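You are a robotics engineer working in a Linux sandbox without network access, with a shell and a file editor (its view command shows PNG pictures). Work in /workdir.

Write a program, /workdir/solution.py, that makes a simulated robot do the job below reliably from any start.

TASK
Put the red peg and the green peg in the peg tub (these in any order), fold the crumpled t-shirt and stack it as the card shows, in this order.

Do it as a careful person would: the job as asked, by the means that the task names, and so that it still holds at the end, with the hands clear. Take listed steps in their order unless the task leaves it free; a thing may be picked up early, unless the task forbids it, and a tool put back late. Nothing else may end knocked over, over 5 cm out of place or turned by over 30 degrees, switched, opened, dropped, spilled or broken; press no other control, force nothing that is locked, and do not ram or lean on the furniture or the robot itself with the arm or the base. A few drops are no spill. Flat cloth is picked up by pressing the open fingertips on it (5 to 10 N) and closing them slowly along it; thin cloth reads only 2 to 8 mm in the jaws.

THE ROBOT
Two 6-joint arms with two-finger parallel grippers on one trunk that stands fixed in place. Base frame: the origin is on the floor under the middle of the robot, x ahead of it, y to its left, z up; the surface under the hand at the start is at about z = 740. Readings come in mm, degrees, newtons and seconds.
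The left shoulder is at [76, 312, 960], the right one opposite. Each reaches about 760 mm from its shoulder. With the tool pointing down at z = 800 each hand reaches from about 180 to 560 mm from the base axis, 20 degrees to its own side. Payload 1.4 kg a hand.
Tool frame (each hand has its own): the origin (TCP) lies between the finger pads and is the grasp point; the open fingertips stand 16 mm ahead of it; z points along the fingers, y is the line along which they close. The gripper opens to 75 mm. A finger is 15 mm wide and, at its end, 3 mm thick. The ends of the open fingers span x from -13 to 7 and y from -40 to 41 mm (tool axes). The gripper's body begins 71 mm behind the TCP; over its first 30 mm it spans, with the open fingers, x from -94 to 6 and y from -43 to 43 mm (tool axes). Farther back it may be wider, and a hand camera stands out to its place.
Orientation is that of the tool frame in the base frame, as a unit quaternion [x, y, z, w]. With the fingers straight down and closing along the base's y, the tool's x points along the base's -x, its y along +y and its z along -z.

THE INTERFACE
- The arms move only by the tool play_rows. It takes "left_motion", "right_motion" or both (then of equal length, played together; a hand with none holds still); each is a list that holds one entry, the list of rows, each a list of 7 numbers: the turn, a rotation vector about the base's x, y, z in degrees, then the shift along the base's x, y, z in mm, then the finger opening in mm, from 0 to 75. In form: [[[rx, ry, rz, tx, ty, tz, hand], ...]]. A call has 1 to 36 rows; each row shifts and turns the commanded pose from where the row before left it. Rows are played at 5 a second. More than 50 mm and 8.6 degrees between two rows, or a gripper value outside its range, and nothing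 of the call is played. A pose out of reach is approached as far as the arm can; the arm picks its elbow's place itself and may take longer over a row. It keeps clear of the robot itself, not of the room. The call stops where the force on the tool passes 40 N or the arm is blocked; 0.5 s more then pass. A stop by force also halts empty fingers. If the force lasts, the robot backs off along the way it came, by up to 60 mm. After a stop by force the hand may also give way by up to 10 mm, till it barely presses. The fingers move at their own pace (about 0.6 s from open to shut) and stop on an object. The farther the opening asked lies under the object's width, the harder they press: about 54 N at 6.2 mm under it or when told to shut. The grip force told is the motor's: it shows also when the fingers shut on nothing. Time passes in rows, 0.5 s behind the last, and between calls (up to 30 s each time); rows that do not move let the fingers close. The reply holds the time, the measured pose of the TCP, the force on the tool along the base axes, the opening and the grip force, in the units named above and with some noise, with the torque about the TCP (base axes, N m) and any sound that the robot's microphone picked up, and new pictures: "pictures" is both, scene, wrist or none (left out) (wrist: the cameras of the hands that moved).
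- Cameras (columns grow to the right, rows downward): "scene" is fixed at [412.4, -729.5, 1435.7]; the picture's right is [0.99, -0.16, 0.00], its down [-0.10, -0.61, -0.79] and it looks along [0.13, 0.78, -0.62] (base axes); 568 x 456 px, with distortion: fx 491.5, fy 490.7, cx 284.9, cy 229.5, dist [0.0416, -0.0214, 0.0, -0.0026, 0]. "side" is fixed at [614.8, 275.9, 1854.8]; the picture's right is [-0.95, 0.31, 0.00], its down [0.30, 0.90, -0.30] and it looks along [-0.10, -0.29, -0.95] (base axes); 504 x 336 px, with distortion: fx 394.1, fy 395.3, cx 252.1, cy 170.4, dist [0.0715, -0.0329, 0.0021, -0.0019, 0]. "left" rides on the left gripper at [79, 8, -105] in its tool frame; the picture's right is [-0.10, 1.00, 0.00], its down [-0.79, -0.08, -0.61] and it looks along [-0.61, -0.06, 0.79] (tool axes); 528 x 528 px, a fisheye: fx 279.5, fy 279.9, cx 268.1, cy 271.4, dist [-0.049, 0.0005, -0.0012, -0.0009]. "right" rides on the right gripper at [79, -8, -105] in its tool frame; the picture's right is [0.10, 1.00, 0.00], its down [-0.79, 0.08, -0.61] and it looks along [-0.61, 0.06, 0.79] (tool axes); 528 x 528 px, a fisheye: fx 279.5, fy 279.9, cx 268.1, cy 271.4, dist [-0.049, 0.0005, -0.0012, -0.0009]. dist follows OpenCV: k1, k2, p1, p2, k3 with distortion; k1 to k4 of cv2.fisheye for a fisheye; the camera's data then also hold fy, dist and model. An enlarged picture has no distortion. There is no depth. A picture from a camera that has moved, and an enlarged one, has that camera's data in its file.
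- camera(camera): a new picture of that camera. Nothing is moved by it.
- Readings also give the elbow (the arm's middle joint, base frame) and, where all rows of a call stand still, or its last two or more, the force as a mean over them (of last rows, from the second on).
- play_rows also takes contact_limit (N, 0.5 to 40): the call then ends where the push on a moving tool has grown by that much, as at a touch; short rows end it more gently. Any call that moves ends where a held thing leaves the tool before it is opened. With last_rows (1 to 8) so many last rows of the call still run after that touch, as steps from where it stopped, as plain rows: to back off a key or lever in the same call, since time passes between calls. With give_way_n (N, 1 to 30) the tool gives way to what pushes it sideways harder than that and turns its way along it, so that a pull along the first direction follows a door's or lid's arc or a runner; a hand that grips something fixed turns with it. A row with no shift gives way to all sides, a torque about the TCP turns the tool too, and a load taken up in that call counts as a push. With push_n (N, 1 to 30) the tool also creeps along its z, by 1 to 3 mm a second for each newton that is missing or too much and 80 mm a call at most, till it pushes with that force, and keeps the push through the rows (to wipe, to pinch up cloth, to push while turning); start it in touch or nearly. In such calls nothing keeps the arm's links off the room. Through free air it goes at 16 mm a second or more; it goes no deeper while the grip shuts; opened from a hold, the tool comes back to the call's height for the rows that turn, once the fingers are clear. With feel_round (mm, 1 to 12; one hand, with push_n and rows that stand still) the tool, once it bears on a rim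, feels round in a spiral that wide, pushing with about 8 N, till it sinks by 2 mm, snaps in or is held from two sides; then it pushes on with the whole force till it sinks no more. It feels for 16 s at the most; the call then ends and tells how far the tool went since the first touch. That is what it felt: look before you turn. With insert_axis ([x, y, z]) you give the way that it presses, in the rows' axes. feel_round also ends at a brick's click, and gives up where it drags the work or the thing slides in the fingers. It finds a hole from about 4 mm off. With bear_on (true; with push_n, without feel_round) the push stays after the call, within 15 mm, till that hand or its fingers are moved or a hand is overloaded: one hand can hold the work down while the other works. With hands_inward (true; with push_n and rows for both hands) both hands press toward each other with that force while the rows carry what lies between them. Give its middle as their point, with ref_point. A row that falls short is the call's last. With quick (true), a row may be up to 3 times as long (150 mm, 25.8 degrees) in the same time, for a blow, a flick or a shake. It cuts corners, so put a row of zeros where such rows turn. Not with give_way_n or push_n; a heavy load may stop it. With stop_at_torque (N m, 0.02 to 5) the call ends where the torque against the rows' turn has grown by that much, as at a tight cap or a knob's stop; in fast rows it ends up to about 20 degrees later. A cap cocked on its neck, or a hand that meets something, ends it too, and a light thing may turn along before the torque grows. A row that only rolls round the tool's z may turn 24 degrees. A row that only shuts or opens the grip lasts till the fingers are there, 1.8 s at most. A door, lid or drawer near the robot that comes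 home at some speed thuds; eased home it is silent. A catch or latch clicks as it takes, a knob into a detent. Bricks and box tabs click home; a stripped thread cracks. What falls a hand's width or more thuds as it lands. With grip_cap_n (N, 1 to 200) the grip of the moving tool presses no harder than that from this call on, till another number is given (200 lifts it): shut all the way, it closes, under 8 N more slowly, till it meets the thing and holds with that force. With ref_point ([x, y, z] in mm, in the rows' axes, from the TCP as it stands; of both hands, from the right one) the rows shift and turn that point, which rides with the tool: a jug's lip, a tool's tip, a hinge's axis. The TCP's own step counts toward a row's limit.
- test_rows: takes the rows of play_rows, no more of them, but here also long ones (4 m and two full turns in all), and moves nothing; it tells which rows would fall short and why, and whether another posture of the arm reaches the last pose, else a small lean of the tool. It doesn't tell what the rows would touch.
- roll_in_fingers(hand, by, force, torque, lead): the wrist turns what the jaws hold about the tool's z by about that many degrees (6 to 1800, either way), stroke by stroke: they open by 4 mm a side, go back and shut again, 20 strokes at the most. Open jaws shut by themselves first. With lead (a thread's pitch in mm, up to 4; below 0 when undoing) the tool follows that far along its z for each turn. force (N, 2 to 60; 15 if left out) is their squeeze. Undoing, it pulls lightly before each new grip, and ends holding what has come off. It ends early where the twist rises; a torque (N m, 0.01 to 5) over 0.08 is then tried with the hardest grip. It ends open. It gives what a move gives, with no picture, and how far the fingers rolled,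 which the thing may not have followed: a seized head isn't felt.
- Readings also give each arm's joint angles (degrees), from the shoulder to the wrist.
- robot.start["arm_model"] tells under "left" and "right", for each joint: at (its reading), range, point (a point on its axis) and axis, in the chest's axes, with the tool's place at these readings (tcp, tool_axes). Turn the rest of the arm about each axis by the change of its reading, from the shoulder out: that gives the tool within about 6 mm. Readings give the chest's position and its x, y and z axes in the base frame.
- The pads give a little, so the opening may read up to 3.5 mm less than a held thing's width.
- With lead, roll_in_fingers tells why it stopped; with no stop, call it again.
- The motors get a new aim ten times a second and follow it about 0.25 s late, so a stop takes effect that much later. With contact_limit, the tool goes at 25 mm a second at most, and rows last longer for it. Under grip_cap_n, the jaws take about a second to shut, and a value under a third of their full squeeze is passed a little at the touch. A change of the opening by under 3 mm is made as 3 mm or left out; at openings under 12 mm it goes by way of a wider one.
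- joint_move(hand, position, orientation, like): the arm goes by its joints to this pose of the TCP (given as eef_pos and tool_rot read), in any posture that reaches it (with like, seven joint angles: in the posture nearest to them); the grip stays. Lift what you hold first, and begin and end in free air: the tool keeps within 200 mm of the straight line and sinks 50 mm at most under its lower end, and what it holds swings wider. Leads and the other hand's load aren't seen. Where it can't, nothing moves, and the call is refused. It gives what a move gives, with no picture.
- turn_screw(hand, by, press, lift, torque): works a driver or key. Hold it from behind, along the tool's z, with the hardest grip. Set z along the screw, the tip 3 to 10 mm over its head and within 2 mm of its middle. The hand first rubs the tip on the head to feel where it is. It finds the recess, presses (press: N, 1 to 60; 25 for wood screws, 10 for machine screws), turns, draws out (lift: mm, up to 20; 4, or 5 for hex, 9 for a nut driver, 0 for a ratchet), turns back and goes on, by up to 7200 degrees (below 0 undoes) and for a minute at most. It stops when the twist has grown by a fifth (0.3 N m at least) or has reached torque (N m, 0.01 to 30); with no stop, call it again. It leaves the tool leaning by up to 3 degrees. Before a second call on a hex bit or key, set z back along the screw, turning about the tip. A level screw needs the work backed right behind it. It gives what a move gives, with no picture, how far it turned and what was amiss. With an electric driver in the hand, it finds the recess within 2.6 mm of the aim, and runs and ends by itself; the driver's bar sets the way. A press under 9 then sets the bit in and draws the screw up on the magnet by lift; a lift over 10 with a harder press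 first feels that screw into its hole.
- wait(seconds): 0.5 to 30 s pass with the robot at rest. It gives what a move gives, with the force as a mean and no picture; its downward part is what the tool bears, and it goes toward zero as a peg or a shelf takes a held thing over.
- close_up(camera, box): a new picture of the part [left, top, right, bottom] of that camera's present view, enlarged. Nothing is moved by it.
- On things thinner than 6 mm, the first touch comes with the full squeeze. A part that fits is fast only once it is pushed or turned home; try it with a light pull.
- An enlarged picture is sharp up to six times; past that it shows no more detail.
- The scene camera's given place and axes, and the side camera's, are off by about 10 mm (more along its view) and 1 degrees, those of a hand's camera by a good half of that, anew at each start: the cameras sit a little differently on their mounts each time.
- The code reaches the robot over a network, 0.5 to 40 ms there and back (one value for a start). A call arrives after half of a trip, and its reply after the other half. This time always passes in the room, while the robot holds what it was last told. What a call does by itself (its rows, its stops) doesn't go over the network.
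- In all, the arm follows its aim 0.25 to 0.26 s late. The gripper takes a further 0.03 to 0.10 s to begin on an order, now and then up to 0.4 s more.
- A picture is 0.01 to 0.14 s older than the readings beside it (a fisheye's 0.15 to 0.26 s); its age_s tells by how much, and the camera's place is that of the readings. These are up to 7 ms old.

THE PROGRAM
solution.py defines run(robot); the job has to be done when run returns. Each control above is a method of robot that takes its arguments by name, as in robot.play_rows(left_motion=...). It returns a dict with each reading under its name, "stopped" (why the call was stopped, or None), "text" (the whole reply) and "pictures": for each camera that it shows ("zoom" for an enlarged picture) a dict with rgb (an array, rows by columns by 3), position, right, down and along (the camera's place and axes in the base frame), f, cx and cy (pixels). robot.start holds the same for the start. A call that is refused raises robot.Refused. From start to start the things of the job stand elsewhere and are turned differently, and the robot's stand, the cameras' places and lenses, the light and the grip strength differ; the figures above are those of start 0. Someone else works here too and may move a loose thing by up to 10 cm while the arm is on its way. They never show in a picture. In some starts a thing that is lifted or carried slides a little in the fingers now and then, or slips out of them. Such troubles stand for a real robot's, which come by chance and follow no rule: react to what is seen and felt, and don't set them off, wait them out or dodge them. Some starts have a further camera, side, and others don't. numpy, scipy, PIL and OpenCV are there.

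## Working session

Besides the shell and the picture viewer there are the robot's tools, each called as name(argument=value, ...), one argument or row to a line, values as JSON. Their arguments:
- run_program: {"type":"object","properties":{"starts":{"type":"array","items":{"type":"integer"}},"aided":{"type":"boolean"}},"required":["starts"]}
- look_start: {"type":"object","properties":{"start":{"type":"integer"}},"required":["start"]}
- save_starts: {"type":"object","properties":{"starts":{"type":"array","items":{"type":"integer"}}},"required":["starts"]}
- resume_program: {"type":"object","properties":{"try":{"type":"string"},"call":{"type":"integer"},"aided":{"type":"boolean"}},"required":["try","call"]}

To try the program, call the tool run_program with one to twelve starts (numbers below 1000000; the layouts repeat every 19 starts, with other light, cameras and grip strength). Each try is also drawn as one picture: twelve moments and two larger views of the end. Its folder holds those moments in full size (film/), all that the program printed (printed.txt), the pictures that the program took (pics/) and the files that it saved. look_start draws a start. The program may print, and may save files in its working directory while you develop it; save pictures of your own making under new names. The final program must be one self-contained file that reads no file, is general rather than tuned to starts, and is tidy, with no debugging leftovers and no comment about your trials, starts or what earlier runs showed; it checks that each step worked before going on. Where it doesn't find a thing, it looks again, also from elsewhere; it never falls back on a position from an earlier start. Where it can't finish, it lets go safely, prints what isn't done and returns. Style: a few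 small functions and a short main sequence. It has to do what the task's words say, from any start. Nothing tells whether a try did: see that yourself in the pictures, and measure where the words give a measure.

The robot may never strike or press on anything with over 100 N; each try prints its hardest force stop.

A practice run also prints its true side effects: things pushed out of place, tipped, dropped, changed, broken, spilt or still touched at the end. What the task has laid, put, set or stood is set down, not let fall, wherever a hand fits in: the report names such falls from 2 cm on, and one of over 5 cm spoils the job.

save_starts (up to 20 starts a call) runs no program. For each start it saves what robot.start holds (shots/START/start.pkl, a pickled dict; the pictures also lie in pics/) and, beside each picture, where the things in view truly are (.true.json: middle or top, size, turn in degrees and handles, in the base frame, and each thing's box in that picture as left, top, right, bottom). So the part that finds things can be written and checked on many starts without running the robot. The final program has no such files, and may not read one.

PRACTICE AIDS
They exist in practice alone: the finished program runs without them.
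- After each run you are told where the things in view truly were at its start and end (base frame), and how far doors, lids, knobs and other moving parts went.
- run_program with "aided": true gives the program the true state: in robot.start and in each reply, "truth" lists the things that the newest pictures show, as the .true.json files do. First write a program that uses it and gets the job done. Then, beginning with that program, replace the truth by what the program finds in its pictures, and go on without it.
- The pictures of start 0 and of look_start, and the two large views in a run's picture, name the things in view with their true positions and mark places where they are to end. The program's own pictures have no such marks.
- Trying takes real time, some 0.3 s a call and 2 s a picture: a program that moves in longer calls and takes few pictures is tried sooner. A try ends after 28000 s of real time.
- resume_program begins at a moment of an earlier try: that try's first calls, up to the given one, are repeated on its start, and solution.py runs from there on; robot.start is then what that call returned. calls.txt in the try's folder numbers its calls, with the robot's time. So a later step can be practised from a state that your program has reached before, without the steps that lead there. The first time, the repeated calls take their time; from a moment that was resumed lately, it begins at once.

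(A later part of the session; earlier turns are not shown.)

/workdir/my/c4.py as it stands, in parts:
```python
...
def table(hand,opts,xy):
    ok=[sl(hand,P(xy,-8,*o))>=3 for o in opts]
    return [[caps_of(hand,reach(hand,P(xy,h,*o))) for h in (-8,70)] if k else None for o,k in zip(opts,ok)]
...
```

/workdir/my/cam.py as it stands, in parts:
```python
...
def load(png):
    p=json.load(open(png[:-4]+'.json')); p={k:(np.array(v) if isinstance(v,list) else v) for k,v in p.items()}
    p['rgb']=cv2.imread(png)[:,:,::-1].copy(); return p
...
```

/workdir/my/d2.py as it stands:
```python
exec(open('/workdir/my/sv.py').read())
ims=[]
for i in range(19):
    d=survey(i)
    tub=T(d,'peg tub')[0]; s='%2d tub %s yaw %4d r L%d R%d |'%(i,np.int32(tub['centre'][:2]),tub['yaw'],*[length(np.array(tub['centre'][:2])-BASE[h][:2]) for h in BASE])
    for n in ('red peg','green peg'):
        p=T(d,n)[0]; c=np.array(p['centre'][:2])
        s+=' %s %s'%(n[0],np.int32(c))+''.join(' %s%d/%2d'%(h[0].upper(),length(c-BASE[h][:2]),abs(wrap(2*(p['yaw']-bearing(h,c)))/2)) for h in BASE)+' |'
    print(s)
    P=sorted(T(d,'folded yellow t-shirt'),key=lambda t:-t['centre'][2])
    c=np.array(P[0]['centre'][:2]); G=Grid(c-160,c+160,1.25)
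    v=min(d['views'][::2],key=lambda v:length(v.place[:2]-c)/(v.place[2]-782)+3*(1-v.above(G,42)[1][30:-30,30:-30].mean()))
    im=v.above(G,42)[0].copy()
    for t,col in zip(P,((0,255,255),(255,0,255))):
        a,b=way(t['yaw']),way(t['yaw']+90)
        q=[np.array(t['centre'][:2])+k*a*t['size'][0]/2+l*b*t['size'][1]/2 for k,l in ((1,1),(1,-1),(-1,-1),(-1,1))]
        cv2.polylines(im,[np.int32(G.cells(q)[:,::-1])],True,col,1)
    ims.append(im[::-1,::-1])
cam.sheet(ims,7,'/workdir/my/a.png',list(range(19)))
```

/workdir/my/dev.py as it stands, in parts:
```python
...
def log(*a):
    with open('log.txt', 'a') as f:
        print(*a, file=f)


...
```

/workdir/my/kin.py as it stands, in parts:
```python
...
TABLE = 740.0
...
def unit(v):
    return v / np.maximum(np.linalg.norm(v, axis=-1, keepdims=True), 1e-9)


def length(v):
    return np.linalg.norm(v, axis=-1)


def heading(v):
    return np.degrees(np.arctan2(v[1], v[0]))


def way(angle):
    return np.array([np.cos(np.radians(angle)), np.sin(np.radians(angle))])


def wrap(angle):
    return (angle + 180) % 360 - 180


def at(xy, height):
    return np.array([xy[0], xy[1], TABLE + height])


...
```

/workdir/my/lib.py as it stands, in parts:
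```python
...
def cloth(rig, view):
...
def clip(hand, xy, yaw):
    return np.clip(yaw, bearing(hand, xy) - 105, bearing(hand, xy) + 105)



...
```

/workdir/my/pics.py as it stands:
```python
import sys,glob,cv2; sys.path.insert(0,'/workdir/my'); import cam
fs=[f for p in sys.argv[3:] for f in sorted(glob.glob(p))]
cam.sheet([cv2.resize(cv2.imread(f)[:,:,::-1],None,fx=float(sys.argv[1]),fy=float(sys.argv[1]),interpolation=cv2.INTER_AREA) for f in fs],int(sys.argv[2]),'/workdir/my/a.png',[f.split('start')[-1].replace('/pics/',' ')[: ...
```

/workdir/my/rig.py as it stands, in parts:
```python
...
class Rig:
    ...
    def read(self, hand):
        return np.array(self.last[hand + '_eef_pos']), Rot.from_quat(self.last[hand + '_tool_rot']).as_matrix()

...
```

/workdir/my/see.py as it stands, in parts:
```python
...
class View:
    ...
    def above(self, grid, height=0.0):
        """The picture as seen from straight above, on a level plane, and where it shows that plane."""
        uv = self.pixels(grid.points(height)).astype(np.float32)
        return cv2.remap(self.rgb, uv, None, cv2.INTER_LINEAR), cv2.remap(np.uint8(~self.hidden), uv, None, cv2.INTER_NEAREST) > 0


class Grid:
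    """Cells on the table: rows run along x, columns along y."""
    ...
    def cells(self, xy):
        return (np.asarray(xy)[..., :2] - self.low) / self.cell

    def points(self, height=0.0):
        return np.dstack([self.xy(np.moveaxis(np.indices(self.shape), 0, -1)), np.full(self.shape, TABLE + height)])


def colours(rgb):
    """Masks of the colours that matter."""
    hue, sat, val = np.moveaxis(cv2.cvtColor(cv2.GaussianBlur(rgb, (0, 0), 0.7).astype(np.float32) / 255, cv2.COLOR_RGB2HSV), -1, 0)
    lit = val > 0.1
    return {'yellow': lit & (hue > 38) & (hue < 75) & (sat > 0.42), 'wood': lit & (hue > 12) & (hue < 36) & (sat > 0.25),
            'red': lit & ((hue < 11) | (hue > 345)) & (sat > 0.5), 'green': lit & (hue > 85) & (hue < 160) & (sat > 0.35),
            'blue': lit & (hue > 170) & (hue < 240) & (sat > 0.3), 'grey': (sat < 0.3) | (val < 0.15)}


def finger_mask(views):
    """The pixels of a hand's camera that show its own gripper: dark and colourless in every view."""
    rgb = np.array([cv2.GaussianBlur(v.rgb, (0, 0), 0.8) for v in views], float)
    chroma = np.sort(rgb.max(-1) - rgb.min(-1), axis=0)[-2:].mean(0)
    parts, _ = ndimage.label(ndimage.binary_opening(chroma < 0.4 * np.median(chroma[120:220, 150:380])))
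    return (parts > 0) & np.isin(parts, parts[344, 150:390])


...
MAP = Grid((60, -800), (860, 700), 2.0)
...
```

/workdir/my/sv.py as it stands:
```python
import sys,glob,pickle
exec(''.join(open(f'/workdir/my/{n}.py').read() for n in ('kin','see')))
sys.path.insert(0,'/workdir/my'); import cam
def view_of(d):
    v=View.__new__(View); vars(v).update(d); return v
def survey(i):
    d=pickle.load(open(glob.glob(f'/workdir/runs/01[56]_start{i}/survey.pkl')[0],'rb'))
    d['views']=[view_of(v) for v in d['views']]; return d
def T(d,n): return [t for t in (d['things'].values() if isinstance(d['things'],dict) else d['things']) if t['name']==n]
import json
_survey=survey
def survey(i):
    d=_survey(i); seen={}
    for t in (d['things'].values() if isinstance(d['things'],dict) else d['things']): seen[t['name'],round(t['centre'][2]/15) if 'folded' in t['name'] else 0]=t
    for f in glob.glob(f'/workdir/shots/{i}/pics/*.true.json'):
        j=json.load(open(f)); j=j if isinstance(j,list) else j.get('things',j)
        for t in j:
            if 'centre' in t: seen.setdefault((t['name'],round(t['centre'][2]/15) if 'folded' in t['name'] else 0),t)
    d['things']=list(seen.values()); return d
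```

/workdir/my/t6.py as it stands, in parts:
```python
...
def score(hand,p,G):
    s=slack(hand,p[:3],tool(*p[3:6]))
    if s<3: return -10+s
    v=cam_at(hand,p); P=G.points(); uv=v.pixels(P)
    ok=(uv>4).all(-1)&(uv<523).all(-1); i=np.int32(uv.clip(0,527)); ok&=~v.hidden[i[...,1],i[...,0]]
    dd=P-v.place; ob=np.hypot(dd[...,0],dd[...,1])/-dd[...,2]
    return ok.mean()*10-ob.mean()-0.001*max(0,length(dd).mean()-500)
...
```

```bash
cd /workdir; cat my/t8.py | head -30; python3 - <<'E'
exec(open('/workdir/my/sv.py').read())
d=_survey(3); print(d['things'].keys())
for f in glob.glob('/workdir/shots/3/pics/*.true.json'):
    print(f, [ (t['name'],t.get('centre')) for t in json.load(open(f))])
E
```

```text
exec(open('/workdir/my/sv.py').read())
G=Grid((60,-760),(860,640),4.0)
ims=[]
for i in range(19):
    d=survey(i)
    acc=np.zeros((*G.shape,3)); w=np.zeros(G.shape); wood=np.zeros(G.shape,bool); seen_any=wood.copy()
    for v in d['views']:
        rgb,seen=v.above(G); k=seen/length(G.points()-v.place)**8
        acc+=rgb*k[...,None]; w+=k; wood|=ndimage.binary_opening(colours(rgb)['wood']&seen,iterations=2); seen_any|=seen
    im=np.uint8(acc/(w[...,None]+1e-40)); im[wood]=im[wood]//2+np.uint8([0,0,0])
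    im=np.ascontiguousarray(im[::-1,::-1]); px=lambda q:tuple(np.int32(np.array(G.shape)-1-G.cells(q))[::-1].tolist())
    for x in (200,400,600): cv2.line(im,px((x,640)),px((x,-760)),(200,200,200),1)
    for y in (0,-400): cv2.line(im,px((0,y)),px((900,y)),(200,200,200),1)
    ims.append(im)
cam.sheet(ims,4,'my/a.png',list(range(19)))
dict_keys(['red peg', 'green peg', 'yellow t-shirt', 'folded yellow t-shirt771', 'folded yellow t-shirt750'])Traceback (most recent call last):
  File "<stdin>", line 4, in <module>
TypeError: string indices must be integers, not 'str'
```

```bash
cd /workdir; head -c 1500 shots/3/pics/000_scene.true.json; echo; grep -l "peg tub" shots/*/pics/*.true.json | wc -l; grep -h -o '"name": "[^"]*tub[^}]*' shots/3/pics/*.true.json | head -3; python3 - <<'E'
import json,glob
for f in glob.glob('/workdir/shots/3/pics/*.true.json'):
    j=json.load(open(f)); print(f,type(j), list(j)[:12])
E
```

```text
{"time_s": 0.0, "things": [{"name": "red peg", "centre": [661.0, 269.0, 747.0], "size": [72.0, 21.0, 15.0], "yaw": 1.0, "tilt": 0, "foot_top_z": [740.0, 755.0], "box": [306, 149, 337, 160]}, {"name": "peg tub", "top": [607.0, 151.0, 744.0], "size": [112.0, 82.0], "yaw": -76.0}, {"name": "green peg", "centre": [460.0, -35.0, 747.0], "size": [72.0, 21.0, 15.0], "yaw": -133.0, "tilt": 0, "foot_top_z": [740.0, 755.0], "box": [236, 250, 264, 281]}, {"name": "yellow t-shirt", "centre": [430.0, -224.0, 768.0], "corners": [[439.0, -102.0, 777.0], [337.0, -204.0, 749.0], [427.0, -325.0, 769.0], [502.0, -278.0, 763.0]], "top_z": 821.0, "own_corners": [[395.0, -268.0, 741.0], [365.0, -157.0, 742.0], [359.0, -162.0, 742.0], [469.0, -259.0, 741.0]], "lies_open": 0.19, "neck": [497.0, -191.0, 745.0], "box": [190, 283, 295, 410]}, {"name": "folded yellow t-shirt",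 "centre": [336.0, 130.0, 771.0], "size": [189.0, 229.0, 21.0], "yaw": -87.0, "tilt": 0, "foot_top_z": [761.0, 782.0], "box": [127, 167, 240, 239]}, {"name": "folded yellow t-shirt", "centre": [349.0, 125.0, 750.0], "size": [189.0, 229.0, 21.0], "yaw": -89.0, "tilt": 0, "foot_top_z": [738.0, 762.0], "box": [209, 183, 242, 242]}]}
76
"name": "peg tub", "top": [607.0, 151.0, 744.0], "size": [112.0, 82.0], "yaw": -76.0
"name": "peg tub", "top": [607.0, 151.0, 744.0], "size": [112.0, 82.0], "yaw": -76.0
"name": "peg tub", "top": [607.0, 151.0, 744.0], "size": [112.0, 82.0], "yaw": -76.0
/workdir/shots/3/pics/000_side.true.json <class 'dict'> ['time_s', 'things']
/workdir/shots/3/pics/000_scene.true.json <class 'dict'> ['time_s', 'things']
/workdir/shots/3/pics/000_right.true.json <class 'dict'> ['time_s', 'things']
/workdir/shots/3/pics/000_left.true.json <class 'dict'> ['time_s', 'things']
```

```bash
cd /workdir; cat >> my/sv.py <<'E'
_survey2=survey
def survey(i):
    d=_survey2(i)
    t=[t for t in json.load(open(f'/workdir/shots/{i}/pics/000_scene.true.json'))['things'] if t['name']=='peg tub' and 'top' in t][0]
    d['things']=[x for x in d['things'] if x['name']!='peg tub']+[dict(t,centre=t['top'])]
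    return d
E
sed -i "s/s='%2d tub %s yaw/print(tub['size'],end=''); s='%2d tub %s yaw/" my/d2.py; python3 my/d2.py
```

```text
[112.0, 82.0] 0 tub [612 145] yaw  -69 r L573 R709 | r [528 279] L468/78 R744/47 | g [588   2] L606/67 R608/53 |
[112.0, 82.0] 1 tub [602 241] yaw  -93 r L545 R765 | r [544 384] L491/28 R837/73 | g [524  64] L520/67 R589/ 2 |
[112.0, 82.0] 2 tub [523  34] yaw -121 r L533 R570 | r [480 167] L440/72 R628/41 | g [539 221] L485/86 R707/36 |
[112.0, 82.0] 3 tub [607 151] yaw  -76 r L566 R708 | r [661 269] L601/ 3 R827/42 | g [460 -35] L521/86 R479/13 |
[112.0, 82.0] 4 tub [638 106] yaw  -98 r L609 R706 | r [512  42] L520/75 R566/37 | g [422 256] L364/35 R663/27 |
[112.0, 82.0] 5 tub [659 115] yaw  -81 r L626 R728 | r [478 160] L440/34 R621/79 | g [555 -94] L632/64 R536/ 3 |
[112.0, 82.0] 6 tub [558  88] yaw  -90 r L541 R631 | r [491 198] L442/29 R658/33 | g [468 -95] L567/89 R456/18 |
[112.0, 82.0] 7 tub [ 588 -114] yaw -103 r L670 R559 | r [656 147] L615/ 7 R745/43 | g [392 -62] L491/76 R408/20 |
[112.0, 82.0] 8 tub [655 145] yaw  -97 r L614 R743 | r [514 354] L457/88 R796/42 | g [534 137] L501/77 R644/41 |
[112.0, 82.0] 9 tub [297 492] yaw  -45 r L305 R826 | r [158 562] L279/30 R867/44 | g [348 335] L290/62 R697/58 |
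[112.0, 82.0]10 tub [606 -23] yaw  -90 r L634 R612 | r [519 255] L461/35 R720/88 | g [508  20] L528/69 R550/42 |
[112.0, 82.0]11 tub [624 158] yaw  -73 r L581 R726 | r [514 268] L455/66 R727/10 | g [583 -59] L634/60 R575/60 |
[112.0, 82.0]12 tub [690  37] yaw  -78 r L682 R714 | r [578  63] L569/67 R632/52 | g [407 -87] L519/55 R407/44 |
[112.0, 82.0]13 tub [564 155] yaw  -69 r L524 R679 | r [458 167] L419/61 R613/50 | g [591 -87] L657/35 R572/86 |
[112.0, 82.0]14 tub [651 265] yaw -113 r L592 R817 | r [543 275] L483/77 R750/25 | g [620  32] L620/12 R651/68 |
[112.0, 82.0]15 tub [617  52] yaw  -87 r L609 R658 | r [566 199] L515/16 R710/72 | g [383 -14] L450/10 R431/75 |
[112.0, 82.0]16 tub [601 369] yaw  -85 r L545 R860 | r [516 502] L498/54 R922/17 | g [550 220] L496/28 R714/84 |
[112.0, 82.0]17 tub [583 -26] yaw  -28 r L616 R590 | r [552 112] L526/86 R641/26 | g [567 277] L507/13 R768/64 |
[112.0, 82.0]18 tub [669 175] yaw  -83 r L621 R772 | r [522 191] L474/77 R674/17 | g [620 -22] L645/37 R625/86 |
```

View /workdir/my/a.png

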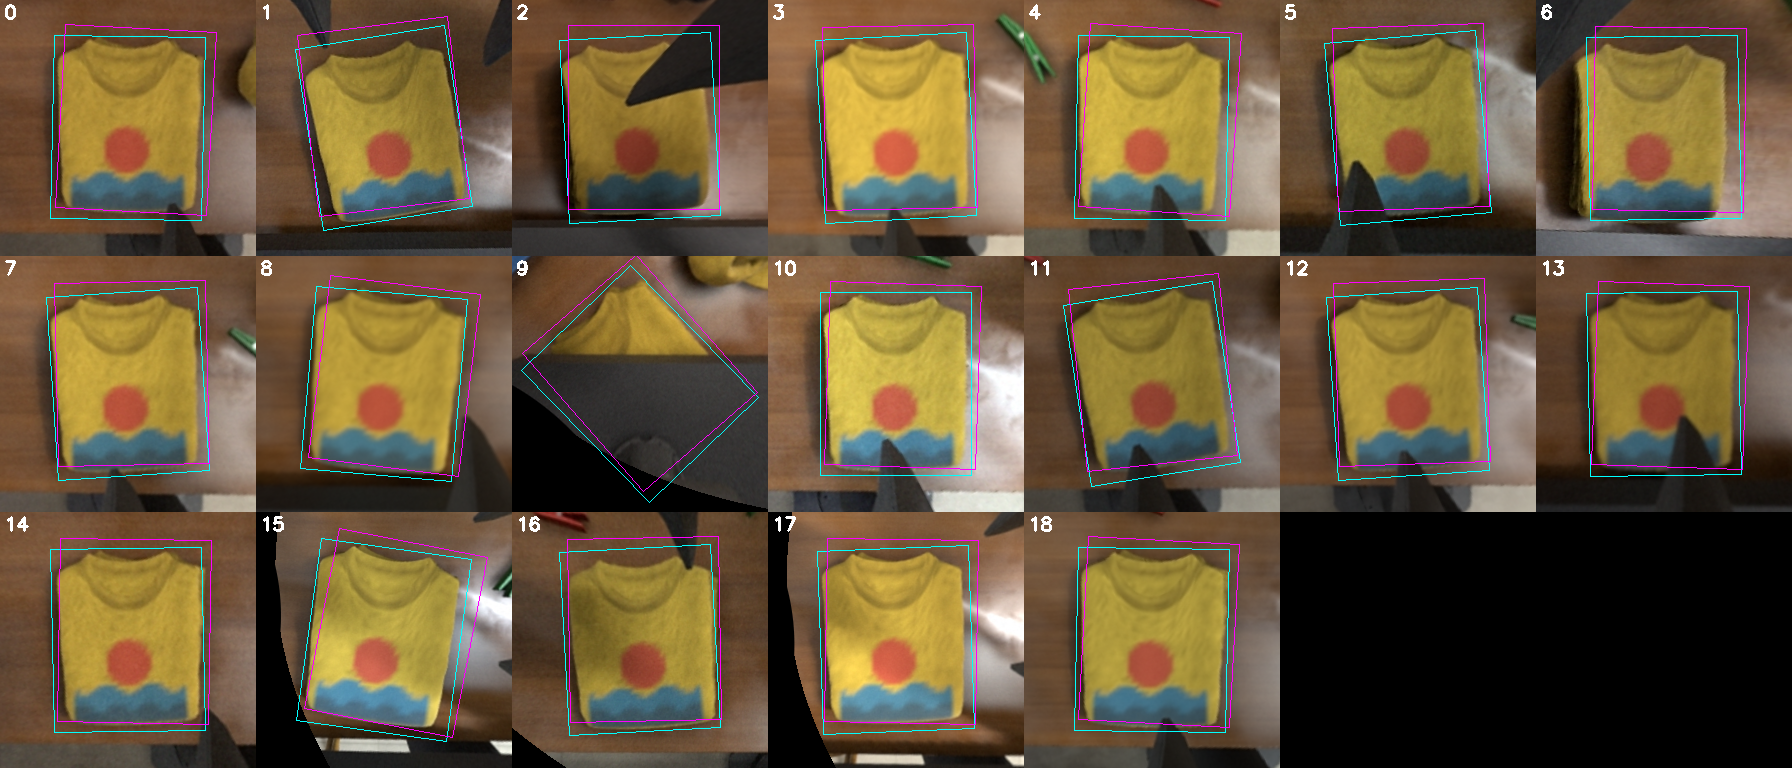

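```bash
cd /workdir; mkdir -p my/old; cp my/{kin,see,rig,dev,lib}.py my/old/; cat > my/things.py <<'E'


# ---------------------------------------------------------------- pegs, tub and pile

class Block:
    """A box that stands on the table."""

    def __init__(self, centre, facing, size):
        self.centre, self.facing, self.size = np.array(centre, float), facing, np.array(size, float)
        self.axes = np.array([way(facing), way(facing + 90)])

    def corners(self):
        return np.array([at(self.centre + self.size[:2] * (i, j) @ self.axes, h) for i in (-0.5, 0.5) for j in (-0.5, 0.5) for h in (0, self.size[2])])

    def distance(self, xy):
        """How far places lie outside its foot."""
        return (np.abs((xy - self.centre) @ self.axes.T) - self.size[:2] / 2).max(-1)

    def cover(self, view, grid):
        """The cells of the table that it hides from a view."""
        d = self.corners() - view.place
        return grid.fill(hull((view.place + d * (TABLE - view.place[2]) / np.minimum(d[:, 2:], -1))[:, :2]))


def hull(points):
    return cv2.convexHull(np.float32(points))[:, 0].astype(float)


def climb(score, guess, steps):
    """The arguments near a guess at which a score is highest."""
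    simplex = guess + np.vstack([np.zeros(len(steps)), np.diag(steps)])
    return optimize.minimize(lambda x: -score(x), guess, method='Nelder-Mead', options={'initial_simplex': simplex, 'xatol': 0.4, 'fatol': np.inf}).x


def evidence(view, grid, colour, height=0.0):
    """For each cell: 1 where it shows the colour, -1 where it shows another, 0 where the view doesn't tell."""
    rgb, seen = view.above(grid, height)
    masks = colours(rgb)
    return seen * np.where(masks[colour], 1, ~masks['grey'] * -1)


def agreed(views, colour, height):
    """The cells of a level plane that show a colour in most of the views that look down on them."""
    return sum(evidence(view, MAP, colour, height) * ((view.place[2] - TABLE) / length(MAP.points() - view.place)) ** 4 for view in views) > 0.02


def blobs(mask, least):
    """The connected parts of a mask on the map that have at least that area, as places."""
    parts, count = ndimage.label(mask)
    return [MAP.xy(np.argwhere(parts == k)) for k in np.flatnonzero(np.bincount(parts[mask], minlength=1) * MAP.cell ** 2 >= least)]


def fit_block(views, colour, guess):
    """The block near a guess whose outline best matches a colour in the views."""
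    grid = Grid(guess.centre - guess.size[0] - 40, guess.centre + guess.size[0] + 40, max(1.0, guess.size[0] / 100))
    views = sorted(views, key=lambda view: -np.abs(evidence(view, grid, colour))[guess.cover(view, grid)].mean() * unit(view.place - at(guess.centre, 0))[2])[:3]
    maps = [evidence(view, grid, colour) for view in views]
    block = lambda x: Block(x[:2], x[2], guess.size)
    return block(climb(lambda x: sum(m[block(x).cover(view, grid)].sum() for view, m in zip(views, maps)), np.r_[guess.centre, guess.facing], (8, 8, 8)))


def spread(places):
    """The heading along which places spread most, and how far they spread along and across it."""
    sizes, axes = np.linalg.eigh(np.cov(places.T))
    return heading(axes[:, 1]), *np.sqrt(12 * sizes[::-1].clip(1))


def find_peg(views, colour):
    """The peg of a colour: a slim blot that isn't part of a print on yellow cloth."""
    yellow, found = agreed(views, 'yellow', 8), []
    for places in blobs(ndimage.binary_closing(agreed(views, colour, 8), iterations=2), 250):
        facing, long, wide = spread(places)
        inside = MAP.fill(hull(places))
        doubt = abs(np.log(long / 70)) + abs(np.log(wide / 20)) / 2 + 2 * yellow[ndimage.binary_dilation(inside, iterations=5) & ~inside].mean()
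        found.append((doubt, facing, *places.mean(0)))
    log('pegs', colour, np.round(found, 2).tolist())  # dev
    return fit_block(views, colour, Block(min(found)[2:], min(found)[1], PEG)) if found and min(found)[0] < 1 else None


def find_tub(views):
    """The tub: the largest blue blot."""
    places = max(blobs(agreed(views, 'blue', 25), 3000), key=len, default=None)
    if places is not None:
        return fit_block(views, 'blue', Block(places.mean(0), spread(places)[0], TUB))


def find_pile(views):
    """The pile, facing the way of its collars: the print's sun stands between its waves and the collar."""
    suns, waves = (blobs(agreed(views, colour, PILE[2]), 1200) for colour in ('red', 'teal'))
    pairs = [(abs(length(sun.mean(0) - wave.mean(0)) - 55), sun.mean(0), wave.mean(0)) for sun in suns for wave in waves]
    doubt, sun, wave = min(pairs, key=lambda pair: pair[0], default=(99, 0, 0))
    if doubt < 20:
        return fit_block(views, 'cloth', Block(sun + 30 * unit(sun - wave), heading(sun - wave), PILE))


PEG, TUB, PILE = (72, 18, 14), (126, 96, 45), (212, 178, 34)
E
python3 - <<'E'
import re
s=open('/workdir/my/see.py').read()
s=s.replace('''np.full(self.shape, TABLE + height)])
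''','''np.full(self.shape, TABLE + height)])

    def fill(self, polygon):
        return cv2.fillPoly(np.zeros(self.shape, np.uint8), [np.int32(16 * self.cells(polygon)[:, ::-1])], 1, shift=4) > 0
''')
open('/workdir/my/see.py','w').write(s)
E
cat > my/d3.py <<'E'
exec(open('/workdir/my/sv.py').read())
exec(open('/workdir/my/things.py').read())
def hsv(rgb): return cv2.cvtColor(cv2.GaussianBlur(rgb, (0, 0), 0.7).astype(np.float32) / 255, cv2.COLOR_RGB2HSV)
for i in range(19):
    if i==9: continue
    d=survey(i); P=sorted(T(d,'folded yellow t-shirt'),key=lambda t:-t['centre'][2])[0]; tub=T(d,'peg tub')[0]
    f=way(P['yaw']+90); c=np.array(P['centre'][:2]); out=[]
    for name,xy,h,r in (('wave',c-85*f,34,9),('tub',np.array(tub['centre'][:2]),20,30),('sun',c-30*f,34,12),('yel',c+20*f,34,15)):
        G=Grid(xy-r,xy+r,2); A=[]
        for v in d['views']:
            im,seen=v.above(G,h)
            if seen.all() and unit(v.place-at(xy,0))[2]>0.75: A.append(np.median(hsv(im).reshape(-1,3),0))
        A=np.array(A); out.append('%s h%3d-%3d s%.2f-%.2f v%.2f'%(name,A[:,0].min(),A[:,0].max(),A[:,1].min(),A[:,1].max(),A[:,2].min()) if len(A) else name+' none')
    print('%2d'%i,*out,sep=' | ')
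E
python3 my/d3.py
```

```text
 0 | wave h196-198 s0.38-0.42 v0.38 | tub h215-215 s0.60-0.61 v0.48 | sun h 10- 10 s0.67-0.69 v0.60 | yel h 42- 45 s0.63-0.70 v0.56
 1 | wave h199-200 s0.46-0.47 v0.37 | tub h214-215 s0.64-0.66 v0.44 | sun h 10- 10 s0.65-0.66 v0.61 | yel h 46- 47 s0.65-0.66 v0.64
 2 | wave h194-194 s0.36-0.36 v0.22 | tub h214-214 s0.62-0.62 v0.49 | sun h 10- 10 s0.71-0.71 v0.47 | yel none
 3 | wave h192-193 s0.39-0.42 v0.40 | tub h213-213 s0.58-0.60 v0.43 | sun h 11- 11 s0.68-0.69 v0.66 | yel h 44- 45 s0.67-0.70 v0.63
 4 | wave h186-192 s0.26-0.43 v0.38 | tub h212-212 s0.61-0.63 v0.54 | sun h 11- 12 s0.65-0.71 v0.65 | yel h 39- 47 s0.67-0.74 v0.58
 5 | wave h188-196 s0.41-0.49 v0.28 | tub h213-213 s0.65-0.65 v0.49 | sun h 11- 13 s0.63-0.69 v0.40 | yel h 47- 50 s0.64-0.69 v0.44
 6 | wave h198-200 s0.45-0.46 v0.40 | tub none | sun h 11- 11 s0.63-0.64 v0.60 | yel h 46- 46 s0.63-0.64 v0.62
 7 | wave h193-196 s0.36-0.43 v0.35 | tub h213-215 s0.55-0.63 v0.42 | sun h 11- 11 s0.67-0.69 v0.59 | yel h 43- 45 s0.67-0.71 v0.45
 8 | wave h193-194 s0.42-0.43 v0.32 | tub h213-213 s0.61-0.61 v0.46 | sun h 11- 11 s0.68-0.71 v0.43 | yel h 45- 46 s0.69-0.70 v0.58
10 | wave h194-200 s0.38-0.49 v0.38 | tub h213-215 s0.61-0.61 v0.53 | sun h 10- 11 s0.59-0.68 v0.53 | yel h 43- 50 s0.62-0.70 v0.60
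11 | wave h197-199 s0.37-0.44 v0.29 | tub h214-215 s0.65-0.66 v0.42 | sun h 10- 10 s0.65-0.67 v0.51 | yel h 45- 47 s0.65-0.68 v0.41
12 | wave h197-198 s0.40-0.45 v0.31 | tub h215-215 s0.63-0.63 v0.49 | sun h 10- 11 s0.65-0.68 v0.50 | yel h 44- 47 s0.66-0.69 v0.40
13 | wave h196-198 s0.43-0.46 v0.26 | tub h215-215 s0.60-0.62 v0.35 | sun h 10- 11 s0.68-0.69 v0.44 | yel h 44- 45 s0.69-0.70 v0.51
14 | wave h195-197 s0.42-0.43 v0.34 | tub h214-214 s0.63-0.64 v0.47 | sun h 10- 11 s0.67-0.69 v0.56 | yel h 44- 45 s0.68-0.70 v0.53
15 | wave h200-201 s0.48-0.50 v0.38 | tub h215-215 s0.65-0.69 v0.56 | sun h  9- 10 s0.61-0.63 v0.61 | yel h 49- 49 s0.62-0.63 v0.67
16 | wave h197-198 s0.45-0.47 v0.36 | tub h214-214 s0.63-0.65 v0.34 | sun h 11- 11 s0.66-0.67 v0.57 | yel h 47- 47 s0.66-0.67 v0.61
17 | wave h196-197 s0.40-0.43 v0.42 | tub h214-215 s0.56-0.62 v0.49 | sun h 10- 11 s0.63-0.66 v0.78 | yel h 45- 51 s0.63-0.67 v0.80
18 | wave h197-198 s0.48-0.49 v0.35 | tub h214-214 s0.66-0.66 v0.49 | sun h 10- 11 s0.64-0.65 v0.53 | yel h 47- 49 s0.65-0.67 v0.53
```

```bash
cd /workdir; cat > my/d3.py <<'E'
exec(open('/workdir/my/sv.py').read())
exec(open('/workdir/my/things.py').read())
def hsv(rgb): return cv2.cvtColor(cv2.GaussianBlur(rgb, (0, 0), 0.7).astype(np.float32) / 255, cv2.COLOR_RGB2HSV)
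for i in range(19):
    d=survey(i); out=[]
    for name,t in (('red',T(d,'red peg')[0]),('green',T(d,'green peg')[0]),('wood',0),('shirt',T(d,'yellow t-shirt')[0])):
        A=[]
        for v in d['views']:
            if name=='wood': G=Grid((230,-600),(560,-420),3); h=0
            elif name=='shirt': xy=np.array(t['centre'][:2]); G=Grid(xy-45,xy+45,2); h=40
            else: xy=np.array(t['centre'][:2]); G=Grid(xy-8,xy+8,1); h=12
            im,seen=v.above(G,h)
            if seen.mean()>.9 and unit(v.place-G.points(h).mean((0,1)))[2]>0.6: A.append(hsv(im)[seen])
        if not A: continue
        A=np.concatenate(A)
        if name=='red': A[:,0]=wrap(A[:,0]); A=A[A[:,0]<14]
        if name=='green': A=A[A[:,0]>70]
        if name=='wood': A=A[A[:,1]>.3]
        q=(1,50,99) if name in('wood','shirt') else (10,50,80)
        out.append('%s h%s s%s'%(name,np.percentile(A[:,0],q).round().astype(int),(100*np.percentile(A[:,1],q)).astype(int)) if len(A) else '')
    print('%2d'%i,*out,sep=' | ')
E
python3 my/d3.py
```

```text
 0 | red h[3 5 7] s[40 69 83] | green h[103 118 127] s[24 43 55] | wood h[18 23 27] s[30 45 56] | shirt h[40 43 46] s[49 63 71]
 1 | red h[2 3 5] s[28 57 63] | green h[108 124 129] s[21 42 52] | wood h[18 23 26] s[30 48 60] | shirt h[39 43 47] s[51 64 76]
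 2 | red h[4 5 6] s[45 69 81] | green h[ 96 111 116] s[24 39 49] | wood h[19 23 26] s[30 49 60] | shirt h[39 42 44] s[58 65 76]
 3 | red h[5 7 9] s[47 66 70] | green h[ 99 114 119] s[20 39 46] | wood h[24 26 28] s[30 47 61] | shirt h[41 45 46] s[55 65 75]
 4 | red h[ 5  7 10] s[42 63 68] | green h[ 90 114 121] s[24 42 47] | wood h[22 24 26] s[30 49 66] | shirt h[37 40 47] s[61 70 79]
 5 | red h[3 5 8] s[36 65 70] | green h[ 95 114 121] s[25 44 50] | wood h[27 29 31] s[30 49 62] | shirt h[45 47 51] s[55 66 72]
 6 | green h[ 96 117 122] s[23 44 49] | wood h[21 25 28] s[31 52 62] | shirt h[29 44 46] s[56 65 73]
 7 | red h[5 6 9] s[49 67 71] | green h[ 99 117 122] s[11 31 44] | wood h[23 26 29] s[30 47 62] | shirt h[41 44 46] s[56 66 75]
 8 | red h[5 6 9] s[44 70 81] | green h[104 117 121] s[29 47 55] | wood h[23 25 28] s[30 48 60] | shirt h[42 44 46] s[56 65 73]
 9 | red h[5 7 9] s[49 62 68] | green h[ 91 108 115] s[23 42 48] | wood h[24 31 33] s[30 33 50] | shirt h[39 43 44] s[56 67 74]
10 | red h[1 4 6] s[33 61 71] | green h[102 120 132] s[22 42 51] | wood h[23 26 28] s[30 47 62] | shirt h[41 43 49] s[54 66 74]
11 | red h[2 4 6] s[34 64 72] | green h[105 123 127] s[26 45 58] | wood h[22 27 30] s[30 44 57] | shirt h[44 46 49] s[51 62 74]
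12 | red h[4 5 6] s[38 64 80] | green h[104 125 128] s[14 37 48] | wood h[24 28 30] s[30 45 57] | shirt h[43 47 49] s[51 63 75]
13 | red h[3 5 7] s[39 65 71] | green h[ 86 108 114] s[28 41 47] | wood h[21 23 25] s[30 51 64] | shirt h[38 41 45] s[61 68 76]
14 | red h[4 6 8] s[41 66 77] | green h[ 95 115 120] s[27 40 45] | wood h[21 25 28] s[30 47 60] | shirt h[41 43 45] s[53 65 75]
15 | red h[2 3 4] s[45 63 68] | green h[127 138 147] s[13 34 50] | wood h[23 27 29] s[30 44 53] | shirt h[45 49 50] s[48 58 68]
16 | red h[4 5 7] s[34 59 67] | green h[108 124 126] s[25 43 50] | wood h[22 26 28] s[30 45 57] | shirt h[44 46 48] s[53 63 68]
17 | red h[4 5 7] s[41 62 70] | green h[100 118 122] s[23 38 43] | wood h[21 24 27] s[30 48 61] | shirt h[40 43 45] s[55 66 73]
18 | red h[3 4 6] s[37 64 79] | green h[102 125 127] s[29 44 51] | wood h[24 27 30] s[30 46 58] | shirt h[45 47 49] s[53 62 66]
```

```bash
cd /workdir; python3 - <<'E'
s=open('/workdir/my/see.py').read()
a=s.index("    lit = val > 0.1"); b=s.index("def finger_mask")
s=s[:a]+'''    masks = {name: ((hue - low) % 360 < high - low) & (sat > pure) & (val > 0.1) for name, (low, high, pure) in HUES.items()}
    return {**masks, 'cloth': masks['yellow'] | masks['red'] | masks['teal'], 'grey': (sat < 0.3) | (val < 0.15)}


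'''+s[b:]
s+='''HUES = {'red': (-15, 15, 0.45), 'wood': (15, 35, 0.25), 'yellow': (35, 70, 0.42), 'green': (80, 165, 0.25), 'teal': (170, 206, 0.25), 'blue': (206, 240, 0.4)}
'''
open('/workdir/my/see.py','w').write(s)
E
cat > my/d4.py <<'E'
exec(open('/workdir/my/sv.py').read())
exec(open('/workdir/my/things.py').read())
log=lambda *a:None
import time
def err(b,t,off=0):
    if b is None: return ' '*6+'None'+' '*6
    e=(b.centre-np.array(t['centre'][:2]))
    return '(%3d,%3d) %4.0f°'%(*e,wrap(2*(b.facing-t['yaw']-off))/2)
for i in range(19):
    d=survey(i); V=d['views']; t0=time.time()
    P=sorted(T(d,'folded yellow t-shirt'),key=lambda t:-t['centre'][2])[0]
    print('%2d'%i,'red',err(find_peg(V,'red'),T(d,'red peg')[0]),'green',err(find_peg(V,'green'),T(d,'green peg')[0]),'tub',err(find_tub(V),T(d,'peg tub')[0]),'pile',err(find_pile(V),P,90),'%.1f'%(time.time()-t0))
E
python3 my/d4.py
```

```text
 0 red (  2,  0)    1° green (  0, -1)    4° tub (  4, -1)    1° pile (  0, -3)    3° 2.8
 1 red ( -3,  0)    3° green ( -2, -2)    6° tub (  0, -1)    1° pile ( -5, -5)    2° 2.9
 2 red (  1, -3)    2° green (  4, -1)   -7° tub (  2,  0)   -2° pile ( -5,  0)   -3° 2.6
 3 red (  1, -4)    2° green ( -2, -4)    0° tub (  4, -4)    0° pile ( -4, -1)    1° 2.8
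 4 red ( -1,  1)    0° green (  1,  1)    1° tub (  0,  0)   -1° pile ( -2,  0)   -1° 2.6
 5 red (  3, -2)   -0° green (  0, -4)    1° tub (  6, -2)   -2° pile (  0,  1)   -2° 2.7
 6 red (  9,  7)    0° green ( -2, -7)   -2° tub ( 12,  4)   -6° pile ( -6,  3)   -3° 2.7
 7 red (  4, -3)   -0° green ( -3,  0)    1° tub (  1, -2)    0° pile ( -3,  0)   -1° 2.8
 8 red (  5, -1)    1° green (  3, -5)   -1° tub (  8, -6)   -1° pile ( -2,  0)    1° 2.6
 9 red (  3,  0)    1° green (  5,  0)    2° tub (  5,  5)   -2° pile       None       2.7
10 red (  2, -1)    0° green (  1, -3)    0° tub (  6, -2)   -1° pile ( -4, -5)    1° 2.6
11 red (  2,  0)   -2° green (  4,  0)   -2° tub (  5,  2)    2° pile (  1,  0)   -0° 3.0
12 red (  2,  0)   -0° green (  1, -1)    0° tub (  5,  0)   -0° pile ( -1, -3)    1° 3.0
13 red (  1, -1)   -2° green (  0, -3)    3° tub (  2, -1)   -1° pile ( -5,  1)    1° 3.3
14 red (  2, -2)   -1° green (  0, -1)    2° tub (  2,  0)    1° pile (  0, -2)    1° 3.1
15 red (  5,  0)   -3° green (  0,  1)   -2° tub (  8, -2)    0° pile (  0,  3)   -1° 3.0
16 red (  0, -2)   -4° green (  0, -3)    4° tub (  9,  6)    1° pile ( -2, -2)    1° 2.7
17 red (  1, -2)    1° green (  1, -1)    1° tub (  1, -1)   -1° pile (  0,  0)    1° 2.8
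18 red (  2, -3)    3° green (  0, -5)   -1° tub (  6, -2)   -1° pile ( -3, -1)    0° 2.6
```

```bash
cd /workdir; python3 my/pics.py 1 2 'shots/9/pics/000_*.png'; python3 - <<'E'
exec(open('/workdir/my/sv.py').read())
d=survey(9)
for t in d['things']: print({k:v for k,v in t.items() if k in('name','centre','size','yaw','foot_top_z')})
s=pickle.load(open('/workdir/shots/9/start.pkl','rb')); print(s['text'][:900])
E
```

```text
{'name': 'red peg', 'centre': [158.0, 562.0, 747.0], 'size': [72.0, 21.0, 15.0], 'yaw': 39.0, 'foot_top_z': [740.0, 755.0]}
{'name': 'green peg', 'centre': [348.0, 335.0, 747.0], 'size': [72.0, 21.0, 15.0], 'yaw': 124.0, 'foot_top_z': [740.0, 755.0]}
{'name': 'yellow t-shirt', 'centre': [342.0, 133.0, 768.0]}
{'name': 'folded yellow t-shirt', 'centre': [127.0, 297.0, 771.0], 'size': [189.0, 229.0, 21.0], 'yaw': -46.0, 'foot_top_z': [761.0, 782.0]}
{'name': 'folded yellow t-shirt', 'centre': [141.0, 297.0, 750.0], 'size': [189.0, 229.0, 21.0], 'yaw': -49.0, 'foot_top_z': [738.0, 762.0]}
{'name': 'folding card', 'centre': [625.0, 385.0, 873.0], 'size': [420.0, 193.0, 265.0], 'yaw': -57.0, 'foot_top_z': [740.0, 1005.0]}
{'name': 'peg tub', 'size': [112.0, 82.0], 'yaw': -45.0, 'centre': [297.0, 492.0, 744.0]}
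time_s: 0.0
left_eef_pos: [264.1, 291.3, 1011.4]
left_tool_rot: [0.004, 1.0, -0.003, -0.001]
left_force: [0.1, -0.7, 0.4]
left_moment: [-0.01, -0.01, 0.05]
left_grip_width: 74.9
left_finger_force: 0.0
left_joint angles: [1.9, -4.8, 0.0, 102.1, 82.8, 89.7, 1.5]
left_elbow: [58.1, 300.0, 1223.1]
right_eef_pos: [272.5, 8.7, 977.1]
right_tool_rot: [-0.002, 1.0, 0.003, -0.001]
right_force: [0.6, -0.7, -0.6]
right_moment: [0.0, -0.01, -0.01]
right_grip_width: 74.9
right_finger_force: 0.1
right_joint angles: [50.2, 29.5, 0.0, 68.0, 82.4, 89.8, 50.0]
right_elbow: [156.0, -185.0, 1190.0]
chest position: [0.1, -0.1, 960.1]
chest axes: [[1.0, 0.0, 0.0], [0.0, 1.0, 0.0], [0.0, 0.0, 1.0]]
```

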